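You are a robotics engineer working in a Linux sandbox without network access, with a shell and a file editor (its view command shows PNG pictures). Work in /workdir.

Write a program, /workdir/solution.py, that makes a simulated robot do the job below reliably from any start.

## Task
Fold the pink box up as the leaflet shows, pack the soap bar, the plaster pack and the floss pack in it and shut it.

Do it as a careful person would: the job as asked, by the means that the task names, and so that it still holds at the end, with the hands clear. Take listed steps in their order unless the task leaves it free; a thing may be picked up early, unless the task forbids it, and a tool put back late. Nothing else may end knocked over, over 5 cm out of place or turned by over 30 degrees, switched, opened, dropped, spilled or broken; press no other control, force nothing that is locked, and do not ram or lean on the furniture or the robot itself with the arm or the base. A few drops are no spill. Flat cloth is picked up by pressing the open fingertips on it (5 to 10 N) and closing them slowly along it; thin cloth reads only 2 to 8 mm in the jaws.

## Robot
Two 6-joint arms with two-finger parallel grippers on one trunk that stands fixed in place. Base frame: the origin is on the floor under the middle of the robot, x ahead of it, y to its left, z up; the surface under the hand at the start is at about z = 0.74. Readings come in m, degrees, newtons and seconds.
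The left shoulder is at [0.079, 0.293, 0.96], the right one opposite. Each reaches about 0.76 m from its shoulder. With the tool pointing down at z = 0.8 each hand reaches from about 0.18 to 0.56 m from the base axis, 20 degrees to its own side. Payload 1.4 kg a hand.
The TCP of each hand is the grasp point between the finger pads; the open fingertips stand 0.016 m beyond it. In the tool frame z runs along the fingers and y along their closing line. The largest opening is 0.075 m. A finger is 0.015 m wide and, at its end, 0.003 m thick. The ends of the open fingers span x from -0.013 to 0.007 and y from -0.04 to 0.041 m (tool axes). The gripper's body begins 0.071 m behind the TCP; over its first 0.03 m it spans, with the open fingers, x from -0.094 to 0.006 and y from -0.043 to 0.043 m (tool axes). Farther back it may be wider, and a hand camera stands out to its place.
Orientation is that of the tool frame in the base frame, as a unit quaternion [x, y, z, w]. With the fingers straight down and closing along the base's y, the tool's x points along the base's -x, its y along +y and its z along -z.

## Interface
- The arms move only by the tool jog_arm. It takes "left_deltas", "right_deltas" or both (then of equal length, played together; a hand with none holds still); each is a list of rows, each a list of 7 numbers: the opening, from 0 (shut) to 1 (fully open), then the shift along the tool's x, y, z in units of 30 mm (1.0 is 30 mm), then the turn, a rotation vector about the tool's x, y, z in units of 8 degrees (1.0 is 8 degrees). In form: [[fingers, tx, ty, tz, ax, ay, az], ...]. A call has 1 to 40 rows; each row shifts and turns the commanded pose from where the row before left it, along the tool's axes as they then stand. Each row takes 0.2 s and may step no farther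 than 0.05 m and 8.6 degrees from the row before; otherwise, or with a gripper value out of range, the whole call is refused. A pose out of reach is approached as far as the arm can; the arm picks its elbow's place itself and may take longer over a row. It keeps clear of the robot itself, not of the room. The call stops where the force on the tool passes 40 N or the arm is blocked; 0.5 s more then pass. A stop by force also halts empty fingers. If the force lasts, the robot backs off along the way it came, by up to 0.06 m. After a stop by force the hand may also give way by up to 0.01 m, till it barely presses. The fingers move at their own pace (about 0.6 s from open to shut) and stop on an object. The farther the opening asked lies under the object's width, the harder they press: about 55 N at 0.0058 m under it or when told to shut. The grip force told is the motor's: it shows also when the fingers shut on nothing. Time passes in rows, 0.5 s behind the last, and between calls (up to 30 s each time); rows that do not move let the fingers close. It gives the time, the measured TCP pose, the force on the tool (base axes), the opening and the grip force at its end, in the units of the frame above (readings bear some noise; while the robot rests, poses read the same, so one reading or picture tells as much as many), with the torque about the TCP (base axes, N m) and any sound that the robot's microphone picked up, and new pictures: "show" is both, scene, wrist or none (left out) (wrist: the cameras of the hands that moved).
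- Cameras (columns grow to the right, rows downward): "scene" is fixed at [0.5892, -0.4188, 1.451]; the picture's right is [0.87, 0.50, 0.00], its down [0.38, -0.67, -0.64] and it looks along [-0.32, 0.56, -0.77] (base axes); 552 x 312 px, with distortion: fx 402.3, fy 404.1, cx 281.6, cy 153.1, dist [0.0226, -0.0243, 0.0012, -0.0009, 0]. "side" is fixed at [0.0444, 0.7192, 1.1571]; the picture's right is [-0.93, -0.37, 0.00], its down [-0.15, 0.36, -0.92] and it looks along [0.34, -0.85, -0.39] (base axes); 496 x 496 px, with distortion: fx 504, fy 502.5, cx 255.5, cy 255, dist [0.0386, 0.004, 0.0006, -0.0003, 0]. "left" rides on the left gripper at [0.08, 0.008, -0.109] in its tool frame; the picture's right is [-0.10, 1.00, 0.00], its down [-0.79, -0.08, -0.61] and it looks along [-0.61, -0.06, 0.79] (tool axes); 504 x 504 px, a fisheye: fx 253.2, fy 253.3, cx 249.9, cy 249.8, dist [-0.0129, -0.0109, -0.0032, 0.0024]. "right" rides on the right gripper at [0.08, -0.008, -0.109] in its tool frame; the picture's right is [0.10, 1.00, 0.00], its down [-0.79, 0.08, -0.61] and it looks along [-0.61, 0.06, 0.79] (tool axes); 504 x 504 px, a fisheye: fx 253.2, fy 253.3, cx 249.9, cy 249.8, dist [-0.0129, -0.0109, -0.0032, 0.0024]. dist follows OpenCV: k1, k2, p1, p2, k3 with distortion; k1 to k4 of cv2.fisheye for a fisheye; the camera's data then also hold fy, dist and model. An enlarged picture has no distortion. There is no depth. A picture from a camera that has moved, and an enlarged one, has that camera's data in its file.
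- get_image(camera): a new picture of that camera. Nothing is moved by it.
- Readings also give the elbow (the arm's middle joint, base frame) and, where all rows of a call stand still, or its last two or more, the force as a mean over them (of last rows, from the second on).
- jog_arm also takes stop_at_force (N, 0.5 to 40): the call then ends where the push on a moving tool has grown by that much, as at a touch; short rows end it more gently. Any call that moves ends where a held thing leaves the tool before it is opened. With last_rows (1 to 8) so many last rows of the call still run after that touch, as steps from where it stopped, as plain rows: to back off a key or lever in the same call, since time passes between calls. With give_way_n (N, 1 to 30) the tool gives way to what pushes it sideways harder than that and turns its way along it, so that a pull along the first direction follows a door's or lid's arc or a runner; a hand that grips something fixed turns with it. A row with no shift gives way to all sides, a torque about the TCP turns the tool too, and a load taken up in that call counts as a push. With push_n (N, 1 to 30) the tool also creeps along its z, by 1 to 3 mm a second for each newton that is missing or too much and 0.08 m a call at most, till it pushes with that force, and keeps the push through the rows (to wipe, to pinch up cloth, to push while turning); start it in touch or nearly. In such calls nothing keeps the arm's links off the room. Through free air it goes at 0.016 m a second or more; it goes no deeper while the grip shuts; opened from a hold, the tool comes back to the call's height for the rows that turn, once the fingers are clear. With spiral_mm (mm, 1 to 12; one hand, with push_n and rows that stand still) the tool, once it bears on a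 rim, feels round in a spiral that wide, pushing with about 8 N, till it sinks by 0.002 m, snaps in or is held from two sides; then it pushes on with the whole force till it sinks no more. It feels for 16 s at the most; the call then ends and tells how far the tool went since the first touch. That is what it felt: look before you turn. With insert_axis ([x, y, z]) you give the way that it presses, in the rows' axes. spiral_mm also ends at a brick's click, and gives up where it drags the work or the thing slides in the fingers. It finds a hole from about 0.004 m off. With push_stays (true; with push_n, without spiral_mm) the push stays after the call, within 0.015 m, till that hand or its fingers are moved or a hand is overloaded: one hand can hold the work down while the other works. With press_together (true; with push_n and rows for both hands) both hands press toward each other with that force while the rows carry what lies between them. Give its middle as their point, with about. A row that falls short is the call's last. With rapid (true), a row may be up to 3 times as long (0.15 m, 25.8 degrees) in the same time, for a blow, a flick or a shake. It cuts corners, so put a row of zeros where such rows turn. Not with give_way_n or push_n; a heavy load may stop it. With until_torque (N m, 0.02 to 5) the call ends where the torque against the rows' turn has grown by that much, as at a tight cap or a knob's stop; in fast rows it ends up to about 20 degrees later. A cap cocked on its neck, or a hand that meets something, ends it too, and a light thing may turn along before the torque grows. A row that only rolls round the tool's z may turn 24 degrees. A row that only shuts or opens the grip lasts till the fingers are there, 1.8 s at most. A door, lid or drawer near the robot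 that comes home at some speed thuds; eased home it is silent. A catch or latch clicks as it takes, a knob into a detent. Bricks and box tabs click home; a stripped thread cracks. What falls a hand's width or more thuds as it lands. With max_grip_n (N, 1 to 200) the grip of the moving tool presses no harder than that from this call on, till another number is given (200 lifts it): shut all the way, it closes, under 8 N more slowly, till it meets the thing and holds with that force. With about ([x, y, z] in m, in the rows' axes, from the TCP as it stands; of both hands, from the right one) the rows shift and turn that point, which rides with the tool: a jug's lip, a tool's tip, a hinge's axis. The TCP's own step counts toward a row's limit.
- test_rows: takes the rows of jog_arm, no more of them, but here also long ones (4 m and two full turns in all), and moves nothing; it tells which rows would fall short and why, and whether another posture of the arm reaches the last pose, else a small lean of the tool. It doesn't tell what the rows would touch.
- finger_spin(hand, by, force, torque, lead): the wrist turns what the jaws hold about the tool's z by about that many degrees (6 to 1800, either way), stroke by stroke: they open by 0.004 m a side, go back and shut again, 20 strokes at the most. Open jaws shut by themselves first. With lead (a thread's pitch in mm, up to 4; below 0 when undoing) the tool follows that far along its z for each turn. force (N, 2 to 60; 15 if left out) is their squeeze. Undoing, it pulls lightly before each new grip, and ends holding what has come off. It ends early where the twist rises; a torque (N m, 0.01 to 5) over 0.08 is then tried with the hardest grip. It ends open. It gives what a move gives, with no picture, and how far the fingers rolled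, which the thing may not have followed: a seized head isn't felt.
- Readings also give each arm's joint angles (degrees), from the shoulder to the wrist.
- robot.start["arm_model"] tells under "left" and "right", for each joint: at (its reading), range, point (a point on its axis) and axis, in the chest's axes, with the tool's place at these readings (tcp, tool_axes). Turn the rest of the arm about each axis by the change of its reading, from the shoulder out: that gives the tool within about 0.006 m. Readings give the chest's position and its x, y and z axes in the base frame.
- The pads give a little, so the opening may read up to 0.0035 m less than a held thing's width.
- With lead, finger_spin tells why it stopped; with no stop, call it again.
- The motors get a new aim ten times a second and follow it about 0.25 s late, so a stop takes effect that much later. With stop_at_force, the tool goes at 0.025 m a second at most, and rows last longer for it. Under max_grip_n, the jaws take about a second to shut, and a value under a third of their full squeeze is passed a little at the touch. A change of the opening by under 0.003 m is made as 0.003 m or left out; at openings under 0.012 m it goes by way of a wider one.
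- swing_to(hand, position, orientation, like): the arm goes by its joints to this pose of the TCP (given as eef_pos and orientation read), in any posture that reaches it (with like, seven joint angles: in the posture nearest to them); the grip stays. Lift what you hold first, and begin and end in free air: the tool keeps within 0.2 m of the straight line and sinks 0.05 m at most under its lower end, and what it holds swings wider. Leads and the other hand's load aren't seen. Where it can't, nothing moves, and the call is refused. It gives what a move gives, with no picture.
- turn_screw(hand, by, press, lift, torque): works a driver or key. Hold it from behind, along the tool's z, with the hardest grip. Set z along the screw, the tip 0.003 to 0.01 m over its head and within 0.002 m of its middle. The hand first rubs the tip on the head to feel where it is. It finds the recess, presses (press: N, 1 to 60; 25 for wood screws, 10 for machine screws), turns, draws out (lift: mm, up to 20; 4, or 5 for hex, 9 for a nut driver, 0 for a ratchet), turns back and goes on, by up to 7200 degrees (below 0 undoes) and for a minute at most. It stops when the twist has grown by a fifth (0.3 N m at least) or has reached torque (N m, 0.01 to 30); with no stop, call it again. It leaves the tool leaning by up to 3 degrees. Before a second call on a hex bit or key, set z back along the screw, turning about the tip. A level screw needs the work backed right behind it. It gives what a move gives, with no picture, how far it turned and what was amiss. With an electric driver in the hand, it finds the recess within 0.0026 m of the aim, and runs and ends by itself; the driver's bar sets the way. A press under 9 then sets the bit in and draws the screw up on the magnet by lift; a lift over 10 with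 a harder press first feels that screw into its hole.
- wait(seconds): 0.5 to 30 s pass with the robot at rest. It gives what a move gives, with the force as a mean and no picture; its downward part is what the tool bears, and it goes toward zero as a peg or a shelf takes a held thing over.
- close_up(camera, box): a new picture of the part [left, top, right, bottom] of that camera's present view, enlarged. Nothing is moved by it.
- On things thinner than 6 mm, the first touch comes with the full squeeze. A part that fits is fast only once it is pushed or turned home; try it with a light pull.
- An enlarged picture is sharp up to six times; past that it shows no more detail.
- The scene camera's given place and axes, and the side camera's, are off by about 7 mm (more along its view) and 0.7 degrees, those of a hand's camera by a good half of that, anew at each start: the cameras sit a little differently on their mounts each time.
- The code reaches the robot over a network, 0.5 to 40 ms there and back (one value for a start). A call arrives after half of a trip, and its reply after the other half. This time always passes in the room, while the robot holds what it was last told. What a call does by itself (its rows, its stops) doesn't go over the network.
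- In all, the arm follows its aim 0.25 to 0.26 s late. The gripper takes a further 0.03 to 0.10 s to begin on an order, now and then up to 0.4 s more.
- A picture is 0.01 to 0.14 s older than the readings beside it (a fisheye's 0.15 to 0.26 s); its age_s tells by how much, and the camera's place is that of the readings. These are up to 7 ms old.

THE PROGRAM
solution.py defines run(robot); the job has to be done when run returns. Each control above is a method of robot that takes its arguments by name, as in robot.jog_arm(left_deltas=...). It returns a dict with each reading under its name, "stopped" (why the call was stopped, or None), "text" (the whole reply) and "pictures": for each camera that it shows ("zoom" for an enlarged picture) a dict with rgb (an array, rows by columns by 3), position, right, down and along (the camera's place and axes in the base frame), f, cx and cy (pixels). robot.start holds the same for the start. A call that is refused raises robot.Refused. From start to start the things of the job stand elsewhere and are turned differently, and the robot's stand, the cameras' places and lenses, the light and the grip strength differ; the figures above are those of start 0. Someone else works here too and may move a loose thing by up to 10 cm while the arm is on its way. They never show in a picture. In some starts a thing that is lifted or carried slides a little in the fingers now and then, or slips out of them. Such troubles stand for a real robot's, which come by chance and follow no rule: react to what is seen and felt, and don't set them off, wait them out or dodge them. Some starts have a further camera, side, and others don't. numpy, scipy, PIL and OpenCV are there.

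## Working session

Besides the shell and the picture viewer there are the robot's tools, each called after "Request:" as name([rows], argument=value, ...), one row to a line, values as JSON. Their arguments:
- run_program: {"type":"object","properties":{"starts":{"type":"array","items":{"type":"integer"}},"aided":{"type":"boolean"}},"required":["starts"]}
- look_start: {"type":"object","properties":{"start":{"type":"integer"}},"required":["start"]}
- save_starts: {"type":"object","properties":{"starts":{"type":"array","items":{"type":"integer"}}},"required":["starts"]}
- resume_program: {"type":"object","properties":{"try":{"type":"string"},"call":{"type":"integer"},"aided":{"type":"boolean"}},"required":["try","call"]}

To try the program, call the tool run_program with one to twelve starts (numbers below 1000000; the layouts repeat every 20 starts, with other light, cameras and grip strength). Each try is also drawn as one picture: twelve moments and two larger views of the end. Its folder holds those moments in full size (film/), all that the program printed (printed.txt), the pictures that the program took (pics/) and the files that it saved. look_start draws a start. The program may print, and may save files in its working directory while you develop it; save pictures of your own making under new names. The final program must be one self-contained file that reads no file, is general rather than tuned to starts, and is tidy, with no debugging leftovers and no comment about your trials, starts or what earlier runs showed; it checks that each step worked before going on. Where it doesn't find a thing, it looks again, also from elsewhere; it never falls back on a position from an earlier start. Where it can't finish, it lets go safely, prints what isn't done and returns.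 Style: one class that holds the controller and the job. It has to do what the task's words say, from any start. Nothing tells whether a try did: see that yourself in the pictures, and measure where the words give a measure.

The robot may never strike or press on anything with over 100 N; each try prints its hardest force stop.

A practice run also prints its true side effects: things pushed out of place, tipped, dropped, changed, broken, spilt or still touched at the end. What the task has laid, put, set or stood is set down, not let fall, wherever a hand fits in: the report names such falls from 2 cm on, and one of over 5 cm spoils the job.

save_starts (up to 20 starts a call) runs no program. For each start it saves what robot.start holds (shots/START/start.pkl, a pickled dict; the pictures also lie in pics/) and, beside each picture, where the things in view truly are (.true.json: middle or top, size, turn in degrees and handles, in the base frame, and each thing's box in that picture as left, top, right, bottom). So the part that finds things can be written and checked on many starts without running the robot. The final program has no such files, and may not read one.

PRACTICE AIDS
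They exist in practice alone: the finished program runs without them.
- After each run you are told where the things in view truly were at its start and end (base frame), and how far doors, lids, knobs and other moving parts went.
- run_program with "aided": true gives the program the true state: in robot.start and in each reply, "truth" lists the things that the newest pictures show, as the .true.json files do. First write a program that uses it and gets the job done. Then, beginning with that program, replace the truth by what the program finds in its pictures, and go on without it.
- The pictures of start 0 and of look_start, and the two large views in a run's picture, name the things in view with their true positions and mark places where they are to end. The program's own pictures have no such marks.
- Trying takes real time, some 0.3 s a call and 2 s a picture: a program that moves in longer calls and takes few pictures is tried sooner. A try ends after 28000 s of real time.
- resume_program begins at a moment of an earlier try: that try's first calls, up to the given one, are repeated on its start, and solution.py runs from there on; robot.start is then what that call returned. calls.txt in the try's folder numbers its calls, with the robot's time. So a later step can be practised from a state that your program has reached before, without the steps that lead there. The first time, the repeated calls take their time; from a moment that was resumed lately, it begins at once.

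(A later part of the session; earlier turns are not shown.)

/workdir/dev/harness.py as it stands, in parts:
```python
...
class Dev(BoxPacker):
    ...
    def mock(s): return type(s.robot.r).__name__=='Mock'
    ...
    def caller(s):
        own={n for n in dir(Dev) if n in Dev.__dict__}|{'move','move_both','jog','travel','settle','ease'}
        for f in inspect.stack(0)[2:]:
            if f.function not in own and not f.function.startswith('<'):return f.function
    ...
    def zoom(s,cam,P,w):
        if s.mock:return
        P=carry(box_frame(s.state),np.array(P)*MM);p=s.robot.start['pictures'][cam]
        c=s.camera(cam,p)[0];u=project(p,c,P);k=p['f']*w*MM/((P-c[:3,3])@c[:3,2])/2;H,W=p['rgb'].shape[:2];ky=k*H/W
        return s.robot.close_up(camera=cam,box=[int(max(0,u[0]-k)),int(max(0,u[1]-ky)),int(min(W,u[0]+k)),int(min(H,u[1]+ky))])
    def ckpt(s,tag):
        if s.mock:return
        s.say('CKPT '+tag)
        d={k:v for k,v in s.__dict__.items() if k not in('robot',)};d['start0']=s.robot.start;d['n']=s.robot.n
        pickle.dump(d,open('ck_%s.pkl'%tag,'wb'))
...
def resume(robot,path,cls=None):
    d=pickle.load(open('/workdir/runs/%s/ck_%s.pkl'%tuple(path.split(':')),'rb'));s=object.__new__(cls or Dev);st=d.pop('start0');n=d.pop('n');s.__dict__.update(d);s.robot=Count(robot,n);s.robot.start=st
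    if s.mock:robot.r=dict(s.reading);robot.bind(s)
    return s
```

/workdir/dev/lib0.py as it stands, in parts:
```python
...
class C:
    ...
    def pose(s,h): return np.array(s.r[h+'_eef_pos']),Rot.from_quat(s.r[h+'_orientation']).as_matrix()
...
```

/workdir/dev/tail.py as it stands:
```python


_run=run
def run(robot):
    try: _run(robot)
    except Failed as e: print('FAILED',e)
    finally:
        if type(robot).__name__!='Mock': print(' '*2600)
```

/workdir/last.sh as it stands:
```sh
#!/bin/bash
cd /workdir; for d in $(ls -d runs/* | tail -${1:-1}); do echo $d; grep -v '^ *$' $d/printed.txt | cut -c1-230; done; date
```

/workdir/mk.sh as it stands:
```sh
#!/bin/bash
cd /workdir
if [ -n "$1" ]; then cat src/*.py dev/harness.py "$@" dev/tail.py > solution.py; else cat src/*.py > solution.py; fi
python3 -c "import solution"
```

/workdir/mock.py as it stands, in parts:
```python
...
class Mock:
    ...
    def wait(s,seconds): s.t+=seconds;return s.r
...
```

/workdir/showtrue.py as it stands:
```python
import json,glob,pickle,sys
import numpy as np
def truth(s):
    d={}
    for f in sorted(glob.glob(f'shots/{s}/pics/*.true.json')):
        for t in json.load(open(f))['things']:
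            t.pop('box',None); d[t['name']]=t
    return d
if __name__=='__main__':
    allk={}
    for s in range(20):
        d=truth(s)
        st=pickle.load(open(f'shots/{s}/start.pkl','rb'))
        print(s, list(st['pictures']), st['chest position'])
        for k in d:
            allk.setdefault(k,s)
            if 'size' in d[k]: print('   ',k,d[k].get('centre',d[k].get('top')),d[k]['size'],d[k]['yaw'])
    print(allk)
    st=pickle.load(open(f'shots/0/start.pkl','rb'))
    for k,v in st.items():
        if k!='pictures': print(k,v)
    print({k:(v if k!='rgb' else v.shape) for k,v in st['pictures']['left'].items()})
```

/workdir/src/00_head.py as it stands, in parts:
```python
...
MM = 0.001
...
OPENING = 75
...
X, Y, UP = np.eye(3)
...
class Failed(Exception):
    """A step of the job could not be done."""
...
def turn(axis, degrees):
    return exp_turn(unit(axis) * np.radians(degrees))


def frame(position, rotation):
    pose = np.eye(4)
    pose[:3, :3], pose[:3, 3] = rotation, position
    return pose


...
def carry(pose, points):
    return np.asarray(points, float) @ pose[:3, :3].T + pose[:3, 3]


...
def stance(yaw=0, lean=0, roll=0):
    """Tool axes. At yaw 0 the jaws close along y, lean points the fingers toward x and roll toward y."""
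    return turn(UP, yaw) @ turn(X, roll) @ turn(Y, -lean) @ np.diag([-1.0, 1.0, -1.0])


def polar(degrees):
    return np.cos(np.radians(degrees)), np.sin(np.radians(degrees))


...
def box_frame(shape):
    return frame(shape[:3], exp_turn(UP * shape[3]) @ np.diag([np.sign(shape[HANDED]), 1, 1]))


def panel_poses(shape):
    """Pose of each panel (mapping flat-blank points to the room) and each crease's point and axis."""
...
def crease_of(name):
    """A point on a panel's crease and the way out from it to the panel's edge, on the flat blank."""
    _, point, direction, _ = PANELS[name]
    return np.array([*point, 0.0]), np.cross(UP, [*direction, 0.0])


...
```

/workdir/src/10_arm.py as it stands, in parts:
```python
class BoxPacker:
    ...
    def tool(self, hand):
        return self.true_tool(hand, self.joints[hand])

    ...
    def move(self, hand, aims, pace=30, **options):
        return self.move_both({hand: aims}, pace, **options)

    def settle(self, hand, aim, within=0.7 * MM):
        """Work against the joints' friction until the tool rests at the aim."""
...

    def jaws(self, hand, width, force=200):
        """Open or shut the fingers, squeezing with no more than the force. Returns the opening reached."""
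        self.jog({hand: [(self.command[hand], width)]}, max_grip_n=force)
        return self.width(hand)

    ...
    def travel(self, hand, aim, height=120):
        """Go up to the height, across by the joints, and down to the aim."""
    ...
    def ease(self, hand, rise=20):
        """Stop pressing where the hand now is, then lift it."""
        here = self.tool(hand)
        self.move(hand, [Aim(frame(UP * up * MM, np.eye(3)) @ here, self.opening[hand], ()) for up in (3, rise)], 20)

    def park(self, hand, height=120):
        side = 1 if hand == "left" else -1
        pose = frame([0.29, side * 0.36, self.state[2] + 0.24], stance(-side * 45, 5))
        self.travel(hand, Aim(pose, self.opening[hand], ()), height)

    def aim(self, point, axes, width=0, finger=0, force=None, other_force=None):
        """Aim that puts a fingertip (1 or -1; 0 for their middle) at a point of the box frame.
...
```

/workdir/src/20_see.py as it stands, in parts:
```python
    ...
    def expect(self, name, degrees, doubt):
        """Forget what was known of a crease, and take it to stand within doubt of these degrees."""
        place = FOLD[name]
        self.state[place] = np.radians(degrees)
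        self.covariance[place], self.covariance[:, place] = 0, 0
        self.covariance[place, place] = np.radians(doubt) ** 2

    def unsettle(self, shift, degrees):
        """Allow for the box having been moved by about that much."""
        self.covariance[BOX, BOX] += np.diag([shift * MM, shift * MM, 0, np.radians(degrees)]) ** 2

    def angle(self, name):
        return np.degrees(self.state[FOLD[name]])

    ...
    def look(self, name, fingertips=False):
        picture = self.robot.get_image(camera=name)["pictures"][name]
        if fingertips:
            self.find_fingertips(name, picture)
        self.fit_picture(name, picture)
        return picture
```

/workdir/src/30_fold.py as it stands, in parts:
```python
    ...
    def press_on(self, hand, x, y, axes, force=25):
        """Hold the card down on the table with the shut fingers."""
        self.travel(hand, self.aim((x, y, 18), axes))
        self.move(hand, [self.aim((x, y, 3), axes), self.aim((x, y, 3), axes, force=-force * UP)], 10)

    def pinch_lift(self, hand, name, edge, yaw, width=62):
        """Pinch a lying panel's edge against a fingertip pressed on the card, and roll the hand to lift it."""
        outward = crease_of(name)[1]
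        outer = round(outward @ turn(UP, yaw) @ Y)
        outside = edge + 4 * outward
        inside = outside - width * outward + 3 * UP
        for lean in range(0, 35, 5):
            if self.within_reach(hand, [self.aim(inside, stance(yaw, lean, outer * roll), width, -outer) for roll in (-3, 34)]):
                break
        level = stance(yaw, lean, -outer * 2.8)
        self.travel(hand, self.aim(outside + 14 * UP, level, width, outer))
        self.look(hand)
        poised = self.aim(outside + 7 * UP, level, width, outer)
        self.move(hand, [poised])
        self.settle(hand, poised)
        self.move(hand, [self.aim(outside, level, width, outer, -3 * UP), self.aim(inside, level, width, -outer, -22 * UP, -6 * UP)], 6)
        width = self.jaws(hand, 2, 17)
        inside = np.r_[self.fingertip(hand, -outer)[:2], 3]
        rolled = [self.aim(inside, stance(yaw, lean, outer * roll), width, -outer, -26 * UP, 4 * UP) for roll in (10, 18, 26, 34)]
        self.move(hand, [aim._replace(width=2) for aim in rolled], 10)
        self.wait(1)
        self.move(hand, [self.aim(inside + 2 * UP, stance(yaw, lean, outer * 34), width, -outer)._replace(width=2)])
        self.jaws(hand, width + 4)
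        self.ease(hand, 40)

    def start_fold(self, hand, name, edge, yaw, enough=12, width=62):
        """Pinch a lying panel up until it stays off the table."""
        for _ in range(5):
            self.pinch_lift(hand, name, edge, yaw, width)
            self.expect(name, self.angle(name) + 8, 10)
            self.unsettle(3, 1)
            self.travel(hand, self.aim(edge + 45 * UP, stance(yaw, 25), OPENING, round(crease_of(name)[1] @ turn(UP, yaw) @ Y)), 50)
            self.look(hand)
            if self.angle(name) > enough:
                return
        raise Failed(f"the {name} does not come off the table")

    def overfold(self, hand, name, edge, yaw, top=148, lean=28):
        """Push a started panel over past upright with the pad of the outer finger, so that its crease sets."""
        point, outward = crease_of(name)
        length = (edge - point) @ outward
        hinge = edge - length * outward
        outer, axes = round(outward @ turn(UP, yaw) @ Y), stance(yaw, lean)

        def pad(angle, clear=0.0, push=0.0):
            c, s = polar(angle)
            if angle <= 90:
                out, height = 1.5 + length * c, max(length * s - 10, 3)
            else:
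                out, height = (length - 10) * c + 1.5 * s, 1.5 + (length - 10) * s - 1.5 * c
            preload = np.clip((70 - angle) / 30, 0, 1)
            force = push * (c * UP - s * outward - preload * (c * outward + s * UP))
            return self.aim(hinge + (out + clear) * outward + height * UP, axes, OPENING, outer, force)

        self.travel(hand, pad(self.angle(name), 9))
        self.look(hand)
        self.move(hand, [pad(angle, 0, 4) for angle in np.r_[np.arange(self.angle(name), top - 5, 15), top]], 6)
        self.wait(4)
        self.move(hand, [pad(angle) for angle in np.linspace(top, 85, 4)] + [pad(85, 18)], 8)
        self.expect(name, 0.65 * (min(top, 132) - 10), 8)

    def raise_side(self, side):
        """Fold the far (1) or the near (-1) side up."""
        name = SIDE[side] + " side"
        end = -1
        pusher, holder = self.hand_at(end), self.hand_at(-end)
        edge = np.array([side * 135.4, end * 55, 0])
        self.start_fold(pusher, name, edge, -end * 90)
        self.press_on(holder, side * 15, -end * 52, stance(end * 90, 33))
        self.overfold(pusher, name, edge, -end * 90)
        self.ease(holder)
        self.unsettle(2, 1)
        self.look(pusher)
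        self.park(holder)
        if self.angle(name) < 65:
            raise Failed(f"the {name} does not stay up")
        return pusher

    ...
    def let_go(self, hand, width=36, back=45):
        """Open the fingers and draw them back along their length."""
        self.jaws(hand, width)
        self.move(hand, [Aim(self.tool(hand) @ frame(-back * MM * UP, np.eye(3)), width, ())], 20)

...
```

```bash
cd /workdir; ./last.sh
```

```text
runs/018_start5
184.7 #92 fold_ear: L[118.5 116.3  28.8] w0.0 F[1 1 0] box(363 -33 0.0 t0) FS71 NS79 nf-1 nb-1
187.1 #93 grip_wall: R[102.5 -70.9  55.9] w35.9 F[ 2 -1  0] box(363 -33 0.0 t0) FS71 NS79 nf-1 nb-1
188.2 #94 grip_wall: R[ 95.9 -54.   26.9] w35.9 F[2 0 0] box(363 -33 0.0 t0) FS71 NS79 nf-1 nb-1
188.9 #95 grip_wall: R[ 94.5 -52.2  23.9] w35.9 F[-1  1  1] box(363 -33 0.0 t0) FS71 NS79 nf-1 nb-1
192.0 #96 jaws: R[ 91.1 -51.5  21.3] w2.2 F[-2  0  0] box(364 -32 -1.0 t0) FS72 NS79 nf-1 nb-1
196.5 #97 fold_ear: L[81.3 44.7 32.2] w0.0 F[-1  1  1] box(362 -34 0.0 t0) FS72 NS79 nf-1 fb166 nb-1
201.8 #99 fold_ear: L[53.6 76.7 24.4] w0.0 F[1 0 0] box(362 -34 0.0 t0) FS73 NS79 nf-1 fb109 nb-1
203.1 #100 fold_ear: L[51.5 77.  76.4] w0.0 F[ 0 -1 -1] box(362 -34 0.0 t0) FS73 NS79 nf-1 fb95 nb-1
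204.1 #101 jaws: R[ 91.  -51.9  19.6] w36.3 F[ 1  0 -1] box(362 -34 0.0 t0) FS72 NS79 nf-1 fb95 nb-1
205.2 #102 let_go: R[ 98.5 -77.1  51.6] w36.3 F[-1  0  0] box(362 -34 0.0 t0) FS72 NS79 nf-1 fb95 nb-1
   look #103 left fold_ear: err[-6.7  3.4  0. ] 0.5 fb-10 hand[-0.1  0.   0.3]
207.2 #104 fold_ear: R[ 117.  -114.9   30.3] w0.0 F[0 0 1] box(362 -34 0.0 t0) FS72 NS79 nf-1 fb95 nb-1
208.9 #105 grip_wall: L[102.8  69.2  56.6] w35.9 F[0 0 0] box(362 -34 0.0 t0) FS72 NS79 nf-1 fb95 nb-1
210.1 #106 grip_wall: L[94.8 51.1 27.5] w35.9 F[1 0 0] box(362 -34 0.0 t0) FS72 NS79 nf-1 fb95 nb-1
210.8 #107 grip_wall: L[93.5 52.1 22.8] w35.9 F[0 0 1] box(362 -34 0.0 t0) FS72 NS79 nf-1 fb91 nb-1
213.7 #108 jaws: L[92.1 52.1 20.9] w2.2 F[-1 -1  0] box(362 -33 0.0 t0) FS73 NS79 nf-1 fb83 nb-1
218.3 #109 fold_ear: R[ 79.7 -46.2  32.1] w0.0 F[-1 -1  0] box(362 -30 -1.0 t0) FS73 NS79 ff159 nf-1 fb83 nb-1
223.6 #111 fold_ear: R[ 53.7 -76.9  25. ] w0.0 F[0 0 0] box(362 -30 -1.0 t0) FS73 NS79 ff103 nf-1 fb83 nb-1
224.9 #112 fold_ear: R[ 51.4 -77.3  78. ] w0.0 F[ 0 -1 -1] box(362 -30 -1.0 t0) FS73 NS79 ff91 nf-1 fb83 nb-1
225.8 #113 jaws: L[93.1 53.3 21.1] w36.3 F[ 2 -1  0] box(362 -30 -1.0 t0) FS72 NS79 ff91 nf-1 fb83 nb-1
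227.0 #114 let_go: L[103.   79.7  51.7] w36.3 F[-1  0  0] box(362 -30 -1.0 t0) FS72 NS79 ff91 nf-1 fb83 nb-1
   look #115 right fold_ear: err[-6.2  3.5  0. ] 1.2 ff-9 fb+12 hand[ 0.9 -0.1  0.4]
229.5 #116 fold_ear: L[-111.7  115.1   26.6] w0.0 F[1 0 1] box(362 -30 -1.0 t0) FS72 NS79 ff91 nf-1 fb83 nb-1
231.9 #117 grip_wall: R[-95.3 -72.2  54.7] w35.9 F[2 1 1] box(362 -30 -1.0 t0) FS72 NS79 ff91 nf-1 fb83 nb-1
233.1 #118 grip_wall: R[-91.7 -53.1  24.5] w35.9 F[0 0 1] box(362 -30 -1.0 t0) FS72 NS79 ff91 nf-1 fb83 nb-1
235.7 #119 jaws: R[-90.6 -52.8  25.2] w2.2 F[-1  0  2] box(362 -30 -1.0 t0) FS72 NS81 ff91 nf-1 fb83 nb-1
240.3 #120 fold_ear: L[-73.8  45.3  27.7] w0.0 F[0 1 1] box(367 -33 -2.0 t0) FS72 NS80 ff91 nf-1 fb83 nb163
245.6 #122 fold_ear: L[-50.9  75.6  26.2] w0.0 F[ 0  0 -1] box(367 -33 -2.0 t0) FS72 NS80 ff91 nf-1 fb83 nb108
246.9 #123 fold_ear: L[-51.2  76.8  77.3] w0.0 F[-1  0 -1] box(367 -33 -2.0 t0) FS72 NS80 ff91 nf-1 fb83 nb93
247.8 #124 jaws: R[-87.5 -53.6  25.5] w36.3 F[1 1 0] box(367 -33 -2.0 t0) FS72 NS80 ff91 nf-1 fb83 nb93
249.0 #125 let_go: R[-94.4 -78.5  62.3] w36.3 F[0 1 1] box(367 -33 -2.0 t0) FS72 NS80 ff91 nf-1 fb83 nb93
   look #126 left fold_ear: err[-8.1  3.5  0. ] 1.4 nb-8 hand[-0.9  0.4  0.2]
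250.4 #127 fold_ear: R[-113.2 -115.2   27. ] w0.0 F[-1  0  0] box(367 -33 -2.0 t0) FS72 NS80 ff91 nf-1 fb83 nb93
252.0 #128 grip_wall: L[-94.5  69.2  54.2] w35.9 F[-1  0  1] box(367 -33 -2.0 t0) FS72 NS80 ff91 nf-1 fb83 nb93
253.2 #129 grip_wall: L[-91.7  53.   23.7] w35.9 F[0 0 1] box(367 -33 -2.0 t0) FS72 NS79 ff91 nf-1 fb83 nb89
256.0 #130 jaws: L[-91.1  52.2  23.9] w2.2 F[0 0 0] box(366 -33 -2.0 t0) FS72 NS81 ff91 nf-1 fb83 nb89
260.6 #131 fold_ear: R[-74.2 -46.6  27.2] w0.0 F[1 0 0] box(372 -29 0.0 t0) FS72 NS81 ff91 nf169 fb83 nb89
265.8 #133 fold_ear: R[-51.1 -76.   26. ] w0.0 F[1 1 0] box(371 -30 0.0 t0) FS72 NS81 ff91 nf109 fb83 nb89
267.2 #134 fold_ear: R[-52.  -77.4  79.2] w0.0 F[1 0 0] box(371 -30 0.0 t0) FS72 NS81 ff91 nf97 fb83 nb89
268.1 #135 jaws: L[-88.6  52.5  24.1] w36.3 F[0 0 1] box(371 -30 0.0 t0) FS72 NS80 ff91 nf96 fb83 nb89
269.2 #136 let_go: L[-94.6  76.5  60.2] w36.3 F[ 2 -1 -2] box(371 -30 0.0 t0) FS72 NS80 ff91 nf96 fb83 nb89
   look #137 right fold_ear: err[-6.   4.6  0. ] 0.6 nf-5 nb+4 hand[0.3 0.3 1.4]
269.2 #137 CKPT ears: box(371 -30 0.0 t0) FS72 NS80 ff91 nf96 fb83 nb89
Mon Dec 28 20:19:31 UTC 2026
```

```bash
cd /workdir; python3 - <<'E'
p='/workdir/src/30_fold.py';s=open(p).read()
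a=s.index('    def start_fold(');b=s.index('    def overfold(')
s=s[:a]+'''    def folded(self, name, point):
        """Where a point of the flat blank now is in the box frame."""
        return carry(np.linalg.inv(box_frame(self.state)) @ panel_poses(self.state)[0][name], np.multiply(point, MM)) / MM

    def start_fold(self, hand, names, edge, yaw, width=62):
        """Pinch up the lying panels, of which the last bears the edge, until the edge stays off the table."""
        outer = round(crease_of(names[-1])[1] @ turn(UP, yaw) @ Y)
        for _ in range(5):
            self.pinch_lift(hand, names[-1], edge, yaw, width)
            for name in names:
                self.expect(name, self.angle(name) + 8 / len(names), 10 / len(names))
            self.unsettle(3, 1)
            self.travel(hand, self.aim(edge + 45 * UP, stance(yaw, 25), OPENING, outer), 50)
            self.look(hand)
            if self.folded(names[-1], edge)[2] > 11:
                return
        raise Failed(f"the {names[-1]} does not come off the table")

'''+s[b:]
s=s.replace('self.start_fold(pusher, name, edge','self.start_fold(pusher, [name], edge')
s+='''
    def raise_front(self, hand):
        """Get the shut fingers under the inner wall's edge and push the front wall up against the ears."""
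        edge = self.folded("inner wall", (0, -184.2, 0))
        axes = stance(0, 0, 40)
        start = self.aim((0, edge[1] - 10, 5), axes)
        self.travel(hand, start, 70)
        self.settle(hand, start)
        path = [(edge[1] - 8, 2, 0, -1), (edge[1] + 7, 3, 1, 0), (-165, 20, 2, 1), (-140, 28, 2.5, 2), (-110, 36, 4, 2.5), (-86, 38, 7, 0)]
        for y, z, ahead, up in path:
            self.move(hand, [self.aim((0, y, z), axes, force=ahead * Y + up * UP)], 6)
        self.wait(3)
        self.expect("front wall", 90, 3)

    def roll_inner_wall(self, hand):
        """Push the inner wall over and down with one finger, back the front wall with the other, and squeeze."""
        def leading(angle, reach, roll, width, push):
            c, s = polar(angle)
            c_top, s_top = polar(angle / 2)
            point = (0, -81.6 + 6.7 * s_top + reach * s - 2 * c, 50.5 + 6.7 * c_top + reach * c + 2 * s)
            return self.aim(point, stance(0, 0, roll), width, 1, push * np.array([0, c, -s]))

        for a in [(25, 10, 30, 0, 3), (40, 36, 20, 20, 3), (60, 36, 20, 48, 4), (90, 36, 20, 48, 5), (120, 36, 15, 44, 5), (150, 36, 8, 30, 3), (168, 36, 2, 19, 1)]:
            self.move(hand, [leading(*a)], 6)
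        self.jaws(hand, 0, 30)
'''
open(p,'w').write(s)
E
cat > dev/a2.py <<'E'
def run(robot):
    s=resume(robot,'018_start5:ears');s.verbose=2
    s.park('left')
    s.start_fold('right',['wall top','inner wall'],np.array([0,-184.2,0]),0,69);s.ckpt('pinched')
    s.press_on('left',0,35,stance(0,0,-25),20)
    s.raise_front('right');s.ckpt('raised');s.zoom('scene',(0,-80,40),300)
    s.roll_inner_wall('right');s.zoom('right',(0,-80,20),200);s.let_go('right',30,60);s.ease('left');s.park('left');s.look('right');s.ckpt('front')
E
./mk.sh dev/a2.py; python3 mock.py 5
```

```text
start 5
  near: t=25 pinch_lift: far front ear / rightroot1 -11
  near: t=25 jaws: far front ear / rightroot1 -10
  near: t=34 press_on: far back ear / leftroot1 -5
  near: t=56 roll_inner_wall: inner wall / rightbody -13
  near: t=57 jaws: front wall / rightmid-1 -1
  near: t=57 jaws: wall top / rightmid-1 -1
  near: t=57 jaws: inner wall / rightbody -13
  near: t=60 run: far back ear / leftroot1 -3
  mock time 64
```

```bash
cd /workdir; python3 - <<'E'
p='/workdir/src/30_fold.py';s=open(p).read()
s=s.replace('def pinch_lift(self, hand, name, edge, yaw, width=62):','def pinch_lift(self, hand, name, edge, yaw, width, least_lean):')
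s=s.replace('for lean in range(0, 35, 5):','for lean in range(least_lean, 35, 5):')
s=s.replace('def start_fold(self, hand, names, edge, yaw, width=62):','def start_fold(self, hand, names, edge, yaw, width=62, least_lean=0):')
s=s.replace('self.pinch_lift(hand, names[-1], edge, yaw, width)','self.pinch_lift(hand, names[-1], edge, yaw, width, least_lean)')
open(p,'w').write(s)
E
sed -i 's/0,69)/0,69,20)/; s/stance(0,0,-25)/stance(0,18,-25)/' dev/a2.py; ./mk.sh dev/a2.py; python3 mock.py 5
```

```text
start 5
  near: t=54 roll_inner_wall: inner wall / rightbody -13
  near: t=55 jaws: front wall / rightmid-1 -1
  near: t=55 jaws: wall top / rightmid-1 -1
  near: t=55 jaws: inner wall / rightbody -13
  mock time 62
```

Request:
resume_program(try="018_start5", call=137, aided=true)

```text
start 5: the program ran to its end; ended at 365 s after 54 calls; force stops 0; side effects: none; picture: runs/019_start5/film.png
truly, at the start (base frame, m): pink box middle [0.329, -0.015, 0.741], turned 7.0 degrees; soap bar middle [0.549, 0.208, 0.75], turned 98.0 degrees; pink box inside top [0.329, -0.014, 0.743], turned 7.0 degrees; plaster pack middle [0.529, 0.059, 0.749], turned -75.0 degrees; floss pack middle [0.548, -0.097, 0.749], turned -102.0 degrees; pink box front wall middle [0.342, -0.121, 0.741], turned to -0.0 degrees (shut 90.0, open 0.0); pink box wall top middle [0.345, -0.149, 0.741], turned to -0.0 degrees (shut 90.0, open 0.0); pink box inner wall middle [0.349, -0.176, 0.741], turned to 0.0 degrees (shut 90.0, open 0.0); pink box left front ear middle [0.232, -0.136, 0.741], turned to -0.0 degrees (shut 90.0, open 0.0); pink box left side middle [0.219, -0.029, 0.741], turned to 0.0 degrees (shut 90.0, open 0.0); pink box right front ear middle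 [0.452, -0.109, 0.741], turned to -0.0 degrees (shut 90.0, open 0.0); pink box right side middle [0.439, -0.002, 0.741], turned to 0.0 degrees (shut 90.0, open 0.0); pink box back wall middle [0.316, 0.09, 0.741], turned to -0.0 degrees (shut 90.0, open 0.0); pink box lid middle [0.304, 0.19, 0.741], turned to 0.0 degrees (shut 90.0, open 0.0); pink box left back ear middle [0.206, 0.076, 0.741], turned to 0.0 degrees (shut 90.0, open 0.0); pink box left lid wing middle [0.203, 0.181, 0.741], turned to 0.0 degrees (shut 90.0, open 0.0)
truly, at the end (base frame, m): pink box middle [0.368, -0.032, 0.742], turned -1.0 degrees; soap bar middle [0.549, 0.208, 0.75], turned 98.0 degrees; pink box inside top [0.369, -0.03, 0.743], turned -1.0 degrees; plaster pack middle [0.529, 0.059, 0.749], turned -75.0 degrees; floss pack middle [0.548, -0.097, 0.749], turned -102.0 degrees; pink box inner wall middle [0.366, -0.138, 0.814], turned to 28.4 degrees (shut 90.0, open 0.0); pink box wall top middle [0.366, -0.139, 0.787], turned to 8.9 degrees (shut 90.0, open 0.0); pink box front wall middle [0.366, -0.126, 0.763], turned to 59.7 degrees (shut 90.0, open 0.0); pink box right front ear middle [0.438, -0.111, 0.776], turned to 90.9 degrees (shut 90.0, open 0.0); pink box left front ear middle [0.296, -0.105, 0.776], turned to 96.6 degrees (shut 90.0, open 0.0); pink box right side middle [0.466, -0.034, 0.764], turned to 63.5 degrees (shut 90.0, open 0.0); pink box left side middle [0.271, -0.03, 0.764], turned to 64.5 degrees (shut 90.0, open 0.0); pink box right back ear middle [0.443, 0.048, 0.776], turned to 83.4 degrees (shut 90.0, open 0.0); pink box left back ear middle [0.298, 0.048, 0.775], turned to 89.3 degrees (shut 90.0, open 0.0); pink box back wall middle [0.371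, 0.074, 0.742], turned to 0.0 degrees (shut 90.0, open 0.0); pink box lid flap middle [0.375, 0.272, 0.742], turned to 0.0 degrees (shut 90.0, open 0.0)
truly, parts that move: pink box front wall turns from 90 (shut) to 0 (open) degrees: -0 at the start, -0.4 to 107.2 on the way, 59.7 at the end; pink box wall top turns from 90 (shut) to 0 (open) degrees: -0 at the start, -0 to 24.3 on the way, 8.9 at the end; pink box inner wall turns from 90 (shut) to 0 (open) degrees: 0 at the start, -0.1 to 56.9 on the way, 28.4 at the end; pink box left front ear turns from 90 (shut) to 0 (open) degrees: -0 at the start, -1.1 to 168.7 on the way, 96.6 at the end; pink box left side turns from 90 (shut) to 0 (open) degrees: 0 at the start, 0 to 81.1 on the way, 64.5 at the end; pink box right front ear turns from 90 (shut) to 0 (open) degrees: -0 at the start, -0 to 159 on the way, 90.9 at the end; pink box right side turns from 90 (shut) to 0 (open) degrees: 0 at the start, 0 to 73.1 on the way, 63.5 at the end; pink box back wall turns from 90 (shut) to 0 (open) degrees: -0 at the start, -0.7 to 0.4 on the way, 0 at the end
```

```bash
cd /workdir; ./last.sh | sed 's/ ff[0-9]* nf[0-9]* fb[0-9]* nb[0-9]*/ .../'
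```

```text
runs/019_start5
272.4 #138 park: L[-70.8 386.8 221.5] w36.3 F[0 1 0] box(371 -30 0.0 t0) FS72 NS80 ...
276.2 #139 pinch_lift: R[   1.1 -153.2   18. ] w69.2 F[0 0 0] box(371 -30 0.0 t0) FS72 NS80 ...
   look #140 right pinch_lift: err[-5.5  4.   0. ] 0.5 nf-2 hand[1.3 1.9 2.2]
277.1 #141 pinch_lift: R[  -0.3 -152.7   10.6] w69.2 F[0 0 1] box(371 -30 0.0 t0) FS72 NS80 ...
277.9 #142 pinch_lift: R[  -0.5 -153.9    8.8] w69.2 F[-1 -1  0] box(371 -30 0.0 t0) FS72 NS80 ...
282.4 #143 pinch_lift: R[ -10.7 -160.1   -2.4] w68.8 F[ 0  2 30] box(371 -30 0.0 t0) FS72 NS80 ...
287.9 #144 jaws: R[ -10.9 -160.6   -2.6] w59.6 F[-1  0 32] box(371 -33 0.0 t0) FS72 NS80 ...
290.7 #145 pinch_lift: R[  -5.  -153.3   18.1] w48.5 F[ 2 -1 22] box(371 -33 0.0 t0) FS72 NS80 ... WT12 IW26
293.6 #147 pinch_lift: R[ -10.5 -156.    22. ] w31.1 F[0 0 0] box(371 -32 -1.0 t0) FS72 NS80 ... WT1 IW9
294.6 #148 jaws: R[ -10.6 -161.5   26.5] w63.6 F[0 0 3] box(371 -32 -1.0 t0) FS72 NS80 ... WT1 IW9
295.7 #149 pinch_lift: R[ -10.3 -162.9   64.9] w64.0 F[0 0 0] box(371 -32 -1.0 t0) FS72 NS80 ... WT1 IW9
297.9 #150 start_fold: R[   0.6 -147.    45.3] w74.7 F[0 0 0] box(371 -32 -1.0 t0) FS72 NS80 ... WT1 IW9
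   look #151 right start_fold: err[-6.3  4.   0. ] 1.0 WT+2 IW-4 hand[ 0.1  1.  -0.1]
299.8 #152 pinch_lift: R[  -0.9 -154.4   17.1] w68.8 F[ 0 -1  1] box(371 -32 -1.0 t0) FS72 NS80 ... WT1 IW9
   look #153 right pinch_lift: err[-6.4  4.1  0. ] 1.1 hand[1.2 0.6 1.5]
300.6 #154 pinch_lift: R[  -0.3 -153.5   10.2] w68.8 F[-1  0  0] box(371 -32 -1.0 t0) FS72 NS80 ... WT1 IW9
301.3 #155 pinch_lift: R[  -0.2 -154.9    8. ] w68.8 F[-1  0  0] box(371 -32 -1.0 t0) FS72 NS80 ... WT1 IW9
302.1 #156 pinch_lift: R[   0.2 -154.     8.2] w68.8 F[1 0 0] box(371 -32 -1.0 t0) FS72 NS80 ... WT1 IW9
306.6 #157 pinch_lift: R[ -10.6 -159.    -2.6] w68.4 F[ 0  3 28] box(371 -32 -1.0 t0) FS72 NS80 ... WT1 IW9
312.1 #158 jaws: R[ -10.4 -160.5   -2.6] w58.8 F[ 0 -1 29] box(371 -34 -1.0 t0) FS72 NS80 ... WT1 IW9
314.9 #159 pinch_lift: R[  -4.4 -153.7   17.2] w47.0 F[-1  1 21] box(371 -34 -1.0 t0) FS72 NS80 ... WT8 IW41
318.1 #161 pinch_lift: R[ -10.4 -158.    23.4] w26.6 F[1 0 0] box(369 -33 -1.0 t0) FS72 NS80 ... WT2 IW18
319.0 #162 jaws: R[ -10.3 -159.8   25.7] w62.2 F[0 0 2] box(370 -33 -1.0 t0) FS72 NS80 ... WT2 IW18
320.1 #163 pinch_lift: R[ -12.1 -162.8   65.2] w62.5 F[ 1  1 -1] box(370 -33 -1.0 t0) FS72 NS80 ... WT2 IW18
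322.3 #164 start_fold: R[  -1.6 -147.6   44.8] w75.1 F[1 1 0] box(370 -33 -1.0 t0) FS72 NS80 ... WT2 IW18
   look #165 right start_fold: err[-7.   3.7  0. ] 0.3 WT+3 IW-4 hand[-0.2  0.4 -0.4]
322.3 #165 CKPT pinched: box(370 -33 -1.0 t0) FS72 NS80 ... WT2 IW18
326.4 #166 press_on: L[ 2.7 34.7 19.3] w0.0 F[0 0 1] box(370 -33 -1.0 t0) FS72 NS80 ... WT2 IW18
330.0 #167 press_on: L[-8.4 37.  -2.4] w0.0 F[ 1  0 22] box(369 -33 -1.0 t0) FS72 NS80 ... WT2 IW18
332.7 #168 raise_front: R[  -0.1 -192.4    6.4] w0.0 F[0 1 0] box(369 -33 -1.0 t0) FS72 NS80 ... WT2 IW18
333.5 #169 raise_front: R[  -0.7 -191.7    4.9] w0.0 F[ 1 -1  0] box(369 -33 -1.0 t0) FS72 NS80 ... WT2 IW18
334.2 #170 raise_front: R[   0.5 -192.1    1.2] w0.0 F[ 0 -1  0] box(369 -33 -1.0 t0) FS72 NS80 ... WT2 IW18
335.5 #171 raise_front: R[  -1.4 -174.2    2.9] w0.0 F[ 0 -2  0] box(369 -33 -1.0 t0) FS72 NS80 ... WT2 IW19
337.1 #172 raise_front: R[  -1.6 -165.5   21.8] w0.0 F[ 0 -3  0] box(369 -33 -1.0 t0) FS72 NS80 ... FW5 WT7 IW28
338.8 #173 raise_front: R[  -0.3 -140.8   31.8] w0.0 F[ 0 -6 -1] box(369 -33 -1.0 t0) FS72 NS80 ... FW19 WT11 IW31
340.7 #174 raise_front: R[   0.1 -103.9   49.9] w0.0 F[ 0 -3  2] box(369 -32 -1.0 t0) FS72 NS80 ... FW65 WT4 IW20
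342.3 #175 raise_front: R[  0.2 -73.3  55. ] w0.0 F[-1 -4  4] box(369 -32 -1.0 t0) FS70 NS74 ... FW98 WT4 IW19
345.8 #176 CKPT raised: box(369 -32 -1.0 t0) FS68 NS72 ... FW98 WT4 IW19
347.1 #178 roll_inner_wall: R[ -2.5 -74.9  64.5] w0.0 F[-1 -2 -1] box(369 -32 -1.0 t0) FS67 NS72 ... FW93 WT4 IW19
348.5 #179 roll_inner_wall: R[ -1.7 -68.2  78. ] w20.0 F[-2 -2  0] box(369 -32 -1.0 t0) FS67 NS71 ... FW96 WT6 IW24
349.8 #180 roll_inner_wall: R[  0.8 -67.5  70.6] w48.1 F[-1  0  3] box(369 -32 -1.0 t0) FS68 NS71 ... FW97 WT12 IW36
351.4 #181 roll_inner_wall: R[  0.6 -62.8  56.5] w48.5 F[0 0 7] box(369 -32 -1.0 t0) FS70 NS70 ... FW98 WT16 IW49
352.7 #182 roll_inner_wall: R[  0.4 -61.2  54.2] w45.5 F[-3 -1 15] box(369 -32 -1.0 t0) FS71 NS71 ... FW98 WT17 IW52
353.9 #183 roll_inner_wall: R[  0.9 -59.1  54. ] w30.0 F[-2  0 15] box(369 -32 -1.0 t0) FS71 NS72 ... FW100 WT18 IW56
354.9 #184 roll_inner_wall: R[  1.  -59.7  53.8] w19.6 F[-1  0 17] box(369 -32 -1.0 t0) FS71 NS72 ... FW102 WT19 IW57
356.2 #185 jaws: R[  3.6 -63.   53.5] w0.0 F[-1 -1 18] box(369 -32 -1.0 t0) FS68 NS69 ... FW105 WT22 IW44
357.2 #187 jaws: R[  2.5 -73.9  51.9] w30.0 F[-1 -2 15] box(369 -32 -1.0 t0) FS66 NS66 ... FW107 WT24 IW44
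358.7 #188 let_go: R[  1.5 -79.8 109. ] w30.0 F[-1 -1 -1] box(369 -32 -1.0 t0) FS64 NS64 ... FW60 WT9 IW28
360.6 #189 run: L[-11.8  40.   14.1] w0.0 F[ 1  0 -2] box(368 -32 -1.0 t0) FS64 NS64 ... FW60 WT9 IW28
364.6 #190 park: L[-77.4 387.2 223.3] w0.0 F[0 0 0] box(368 -32 -1.0 t0) FS64 NS64 ... FW60 WT9 IW28
   look #191 right run: err[-5.5  3.5  0. ] 0.7 FS+8 NS+15 nb-4 FW+33 WT-7 IW-10 hand[ 0.5 -0.1  0.7]
364.6 #191 CKPT front: box(368 -32 -1.0 t0) FS64 NS64 ... FW60 WT9 IW28
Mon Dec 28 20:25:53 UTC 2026
```

```bash
cd /workdir; python3 - <<'E'
p='/workdir/src/30_fold.py';s=open(p).read()
a=s.index('    def raise_front(')
s=s[:a]+'''    def roll_front(self, hand):
        """Push the front up by its inner wall, roll that over the ears with one finger, and squeeze it home."""
        edge = self.folded("inner wall", (0, -184.2, 0))
        scoop = stance(0, 0, 40)
        start = self.aim((0, edge[1] - 10, 5), scoop)
        self.travel(hand, start, 70)
        self.settle(hand, start)
        self.move(hand, [self.aim((0, edge[1] - 8, 2), scoop, force=-UP), self.aim((0, edge[1] + 9, 3), scoop, force=Y)], 6)
        # Front wall, wall top and inner wall (degrees), the hand's roll, its opening and its push (N).
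        stages = np.array([(10, 6, 24, 40, 0, 1), (25, 13, 30, 40, 0, 1.5), (42, 23, 38, 35, 0, 2.5), (58, 34, 46, 27, 30, 3),
                           (70, 46, 54, 20, 56, 4), (78, 60, 65, 14, 50, 5), (85, 74, 76, 7, 36, 4), (89, 84, 85, 2, 22, 2)], float)
        aims = []
        for place in np.arange(0, len(stages) - 0.9, 0.5):
            *folds, roll, width, push = (np.interp(place, range(len(stages)), column) for column in stages.T)
            ways = np.array([(0, -c, s) for c, s in map(polar, np.cumsum(folds))])
            ahead = np.cross(ways[2], X)
            point = np.array([0, -81.6, 1.5]) + [49, 6.7, 35] @ ways - 2 * ahead
            aims.append(self.aim(point, stance(0, 0, roll), width, 1, push * ahead))
        self.follow(hand, aims)
        return self.jaws(hand, 0, 30)
'''
open(p,'w').write(s)
p='/workdir/src/10_arm.py';s=open(p).read()
s=s.replace('''    def jaws(self''','''    def follow(self, hand, aims, pace=6):
        """Go through the aims one by one, making up at each for what the load held the tool back at the last."""
        offset = np.zeros(3)
        for aim in aims:
            self.move(hand, [aim._replace(pose=frame(offset, np.eye(3)) @ aim.pose)], pace)
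            offset = np.clip(offset + 0.7 * (aim.pose[:3, 3] - self.tool(hand)[:3, 3]), -15 * MM, 15 * MM)

    def jaws(self''')
open(p,'w').write(s)
p='/workdir/dev/harness.py';s=open(p).read()
s=s.replace("'settle','ease'}","'settle','ease','follow'}")
open(p,'w').write(s)
E
python3 -c "
import numpy as np
print(np.cross([0,-1,0],[1,0,0]),np.cross([0,0,1],[1,0,0]))"
cat > dev/a2.py <<'E'
def run(robot):
    s=resume(robot,'019_start5:pinched');s.verbose=2
    s.press_on('left',0,35,stance(0,18,-25),20)
    s.roll_front('right');s.zoom('right',(0,-80,20),200);s.let_go('right',30,60);s.ease('left');s.park('left');s.look('right');s.ckpt('front')
E
./mk.sh dev/a2.py; python3 mock.py 5
```

```text
[0 0 1] [0 1 0]
start 5
  mock time 32
```

Request:
resume_program(try="019_start5", call=165, aided=true)

```text
start 5: the program ran to its end; ended at 364 s after 28 calls; force stops 0; side effects: none; picture: runs/020_start5/film.png
truly, at the start (base frame, m): pink box middle [0.329, -0.015, 0.741], turned 7.0 degrees; soap bar middle [0.549, 0.208, 0.75], turned 98.0 degrees; pink box inside top [0.329, -0.014, 0.743], turned 7.0 degrees; plaster pack middle [0.529, 0.059, 0.749], turned -75.0 degrees; floss pack middle [0.548, -0.097, 0.749], turned -102.0 degrees; pink box front wall middle [0.342, -0.121, 0.741], turned to -0.0 degrees (shut 90.0, open 0.0); pink box wall top middle [0.345, -0.149, 0.741], turned to -0.0 degrees (shut 90.0, open 0.0); pink box inner wall middle [0.349, -0.176, 0.741], turned to 0.0 degrees (shut 90.0, open 0.0); pink box left front ear middle [0.232, -0.136, 0.741], turned to -0.0 degrees (shut 90.0, open 0.0); pink box left side middle [0.219, -0.029, 0.741], turned to 0.0 degrees (shut 90.0, open 0.0); pink box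 right front ear middle [0.452, -0.109, 0.741], turned to -0.0 degrees (shut 90.0, open 0.0); pink box right side middle [0.439, -0.002, 0.741], turned to 0.0 degrees (shut 90.0, open 0.0); pink box back wall middle [0.316, 0.09, 0.741], turned to -0.0 degrees (shut 90.0, open 0.0); pink box lid middle [0.304, 0.19, 0.741], turned to 0.0 degrees (shut 90.0, open 0.0); pink box left back ear middle [0.206, 0.076, 0.741], turned to 0.0 degrees (shut 90.0, open 0.0); pink box left lid wing middle [0.203, 0.181, 0.741], turned to 0.0 degrees (shut 90.0, open 0.0)
truly, at the end (base frame, m): pink box middle [0.369, -0.033, 0.742], turned -1.0 degrees; soap bar middle [0.549, 0.208, 0.75], turned 98.0 degrees; pink box inside top [0.369, -0.031, 0.743], turned -1.0 degrees; plaster pack middle [0.529, 0.059, 0.749], turned -75.0 degrees; floss pack middle [0.548, -0.097, 0.749], turned -102.0 degrees; pink box inner wall middle [0.367, -0.137, 0.814], turned to 20.6 degrees (shut 90.0, open 0.0); pink box wall top middle [0.367, -0.141, 0.787], turned to 22.0 degrees (shut 90.0, open 0.0); pink box front wall middle [0.367, -0.127, 0.762], turned to 58.0 degrees (shut 90.0, open 0.0); pink box right front ear middle [0.436, -0.112, 0.775], turned to 90.9 degrees (shut 90.0, open 0.0); pink box left front ear middle [0.3, -0.106, 0.774], turned to 96.6 degrees (shut 90.0, open 0.0); pink box right side middle [0.465, -0.035, 0.764], turned to 68.2 degrees (shut 90.0, open 0.0); pink box left side middle [0.274, -0.031, 0.765], turned to 70.7 degrees (shut 90.0, open 0.0); pink box left back ear middle [0.302, 0.047, 0.774], turned to 89.3 degrees (shut 90.0, open 0.0); pink box right back ear middle [0.441, 0.047, 0.774], turned to 83.4 degrees (shut 90.0, open 0.0); pink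 box back wall middle [0.371, 0.074, 0.741], turned to -0.0 degrees (shut 90.0, open 0.0); pink box lid flap middle [0.376, 0.271, 0.742], turned to 0.0 degrees (shut 90.0, open 0.0)
truly, parts that move: pink box front wall turns from 90 (shut) to 0 (open) degrees: -0 at the start, -0.4 to 103.1 on the way, 58 at the end; pink box wall top turns from 90 (shut) to 0 (open) degrees: -0 at the start, -0 to 46.5 on the way, 22 at the end; pink box inner wall turns from 90 (shut) to 0 (open) degrees: 0 at the start, -0.1 to 42 on the way, 20.6 at the end; pink box left front ear turns from 90 (shut) to 0 (open) degrees: -0 at the start, -0 to 147.5 on the way, 96.6 at the end; pink box left side turns from 90 (shut) to 0 (open) degrees: 0 at the start, 0 to 79.7 on the way, 70.7 at the end; pink box right front ear turns from 90 (shut) to 0 (open) degrees: -0 at the start, -0 to 146.4 on the way, 90.9 at the end; pink box right side turns from 90 (shut) to 0 (open) degrees: 0 at the start, 0 to 72.8 on the way, 68.2 at the end; pink box back wall turns from 90 (shut) to 0 (open) degrees: -0 at the start, -0 to -0 on the way, -0 at the end
```

```bash
cd /workdir; ./last.sh
```

```text
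runs/020_start5
326.5 #166 press_on: L[ 2.4 35.1 18.8] w0.0 F[-2  2  1] box(370 -33 -1.0 t0) FS72 NS80 ff91 nf97 fb83 nb89 WT2 IW18
330.1 #167 press_on: L[-8.7 37.1 -2.4] w0.0 F[ 1  0 18] box(369 -32 -1.0 t0) FS72 NS80 ff91 nf96 fb83 nb89 WT2 IW18
332.8 #168 roll_front: R[   0.  -192.8    7.2] w0.0 F[-2  0  1] box(369 -32 -1.0 t0) FS72 NS80 ff91 nf96 fb83 nb89 WT2 IW18
333.6 #169 roll_front: R[  -1.1 -191.8    4.4] w0.0 F[-1  0  1] box(369 -32 -1.0 t0) FS72 NS80 ff91 nf96 fb83 nb89 WT2 IW18
334.3 #170 roll_front: R[  -0.2 -191.5    4.6] w0.0 F[-1  1  0] box(369 -32 -1.0 t0) FS72 NS80 ff91 nf96 fb83 nb89 WT2 IW18
335.9 #171 roll_front: R[  -1.5 -173.3    3.5] w0.0 F[ 1 -2  0] box(369 -32 -1.0 t0) FS72 NS80 ff91 nf96 fb83 nb89 WT2 IW19
337.6 #172 roll_front: R[  -2.  -164.7   32.5] w0.0 F[ 0 -1 -2] box(369 -32 -1.0 t0) FS72 NS80 ff91 nf96 fb83 nb89 FW11 WT7 IW26
338.7 #173 roll_front: R[  -1.8 -155.4   44.6] w0.0 F[ 0 -1 -1] box(369 -32 -1.0 t0) FS72 NS80 ff91 nf96 fb83 nb89 FW16 WT9 IW30
339.9 #174 roll_front: R[  -0.8 -146.6   58.4] w0.0 F[ 0 -2 -2] box(369 -32 -1.0 t0) FS72 NS80 ff91 nf96 fb83 nb89 FW26 WT9 IW30
341.2 #175 roll_front: R[   0.2 -132.4   69.6] w0.0 F[ 2 -3 -2] box(369 -32 -1.0 t0) FS72 NS80 ff91 nf96 fb83 nb89 FW37 WT11 IW33
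342.5 #176 roll_front: R[   0.4 -113.6   75.1] w0.0 F[ 0 -2 -1] box(369 -32 -1.0 t0) FS72 NS80 ff91 nf96 fb83 nb89 FW52 WT11 IW33
343.5 #177 roll_front: R[   0.5 -105.3   71.8] w14.8 F[ 0 -3  0] box(369 -32 -1.0 t0) FS72 NS80 ff91 nf96 fb83 nb89 FW65 WT10 IW30
344.4 #178 roll_front: R[  1.1 -94.3  69.9] w30.0 F[-1 -2  2] box(369 -32 -1.0 t0) FS72 NS80 ff91 nf96 fb83 nb89 FW79 WT9 IW30
346.1 #179 roll_front: R[  1.5 -92.2  61.9] w42.9 F[-2 -1  2] box(369 -32 -1.0 t0) FS72 NS80 ff92 nf96 fb83 nb89 FW90 WT8 IW28
347.4 #180 roll_front: R[  1.8 -89.2  55.6] w56.2 F[1 0 6] box(369 -32 -1.0 t0) FS72 NS78 ff107 nf123 fb83 nb89 FW95 WT13 IW35
348.5 #181 roll_front: R[  1.3 -80.3  50.1] w53.3 F[ 0 -1  8] box(369 -32 -1.0 t0) FS70 NS71 ff128 nf133 fb83 nb89 FW100 WT24 IW42
349.7 #182 roll_front: R[  1.2 -77.1  48.5] w50.3 F[-1 -2 15] box(369 -32 -1.0 t0) FS71 NS71 ff133 nf139 fb83 nb89 FW102 WT28 IW41
350.6 #183 roll_front: R[  1.1 -72.7  48.8] w42.9 F[-1 -6 22] box(369 -32 -1.0 t0) FS72 NS70 ff136 nf138 fb83 nb89 FW102 WT33 IW38
351.8 #184 roll_front: R[  1.2 -70.1  50.2] w36.3 F[-1 -4 24] box(369 -32 -1.0 t0) FS72 NS71 ff137 nf138 fb83 nb89 FW102 WT34 IW37
352.6 #185 roll_front: R[  1.2 -66.8  51.1] w29.6 F[-1 -2 24] box(369 -32 -1.0 t0) FS72 NS71 ff138 nf139 fb83 nb89 FW102 WT36 IW37
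353.3 #186 roll_front: R[  1.7 -63.7  51.7] w21.8 F[-1 -1 24] box(369 -32 -1.0 t0) FS73 NS72 ff139 nf140 fb83 nb89 FW101 WT36 IW36
354.8 #187 jaws: R[  2.9 -64.4  51.2] w0.0 F[-1  1 22] box(369 -32 -1.0 t0) FS71 NS71 ff146 nf148 fb83 nb89 FW103 WT46 IW23
355.8 #189 jaws: R[  3.5 -52.6  54.1] w29.2 F[-3  4 24] box(369 -32 -1.0 t0) FS70 NS71 ff140 nf139 fb83 nb89 FW101 WT46 IW22
357.7 #190 let_go: R[  0.4 -65.5 111.9] w30.0 F[ 0  1 -1] box(369 -32 -1.0 t0) FS68 NS71 ff91 nf97 fb83 nb89 FW58 WT22 IW21
359.6 #191 run: L[-12.4  38.4  12.3] w0.0 F[-1  1 -1] box(369 -33 -1.0 t0) FS68 NS71 ff91 nf97 fb83 nb89 FW58 WT22 IW21
363.6 #192 park: L[-76.6 388.2 223.4] w0.0 F[-1  0 -1] box(369 -33 -1.0 t0) FS68 NS71 ff91 nf97 fb83 nb89 FW58 WT22 IW21
   look #193 right run: err[-7.1  4.5  0. ] 0.7 FS+3 NS+9 nb-4 FW-58 WT-20 IW-3 hand[ 0.5 -0.5 -0.7]
363.6 #193 CKPT front: box(369 -33 -1.0 t0) FS68 NS71 ff91 nf97 fb83 nb89 FW58 WT22 IW21
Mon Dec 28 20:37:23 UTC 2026
```

```bash
cd /workdir; python3 - <<'E'
p='/workdir/src/30_fold.py';s=open(p).read()
a=s.index('        # Front wall, wall top and inner wall');b=s.index('        self.follow(hand, aims)')
s=s[:a]+'''        # Front wall, wall top and inner wall (degrees), the hand's roll, its opening and its push (N).
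        stages = np.array([(10, 6, 26, 40, 0, 1), (22, 9, 32, 20, 30, 1.5), (33, 13, 40, -5, 58, 2), (42, 18, 50, -28, 58, 3),
                           (52, 24, 60, -28, 58, 4), (62, 30, 68, -15, 58, 4.5), (72, 38, 75, 0, 58, 6), (80, 52, 82, 5, 50, 7),
                           (86, 70, 86, 5, 34, 5), (89, 84, 88, 2, 20, 2)], float)
        aims = []
        for place in np.arange(0, len(stages) - 0.9, 0.5):
            *folds, roll, width, push = (np.interp(place, range(len(stages)), column) for column in stages.T)
            slopes = np.r_[np.cumsum(folds), max(sum(folds), 99 - roll)]
            ways = np.array([(0, -c, s) for c, s in map(polar, slopes)])
            ahead = np.cross(ways[3], X)
            point = np.array([0, -81.6, 1.5]) + [49, 6.7, 47, -10] @ ways - 3 * ahead
            aims.append(self.aim(point, stance(0, 0, roll), width, 1, push * ahead))
'''+s[b:]
open(p,'w').write(s)
E
./mk.sh dev/a2.py; python3 mock.py 5
```

```text
start 5
  mock time 35
```

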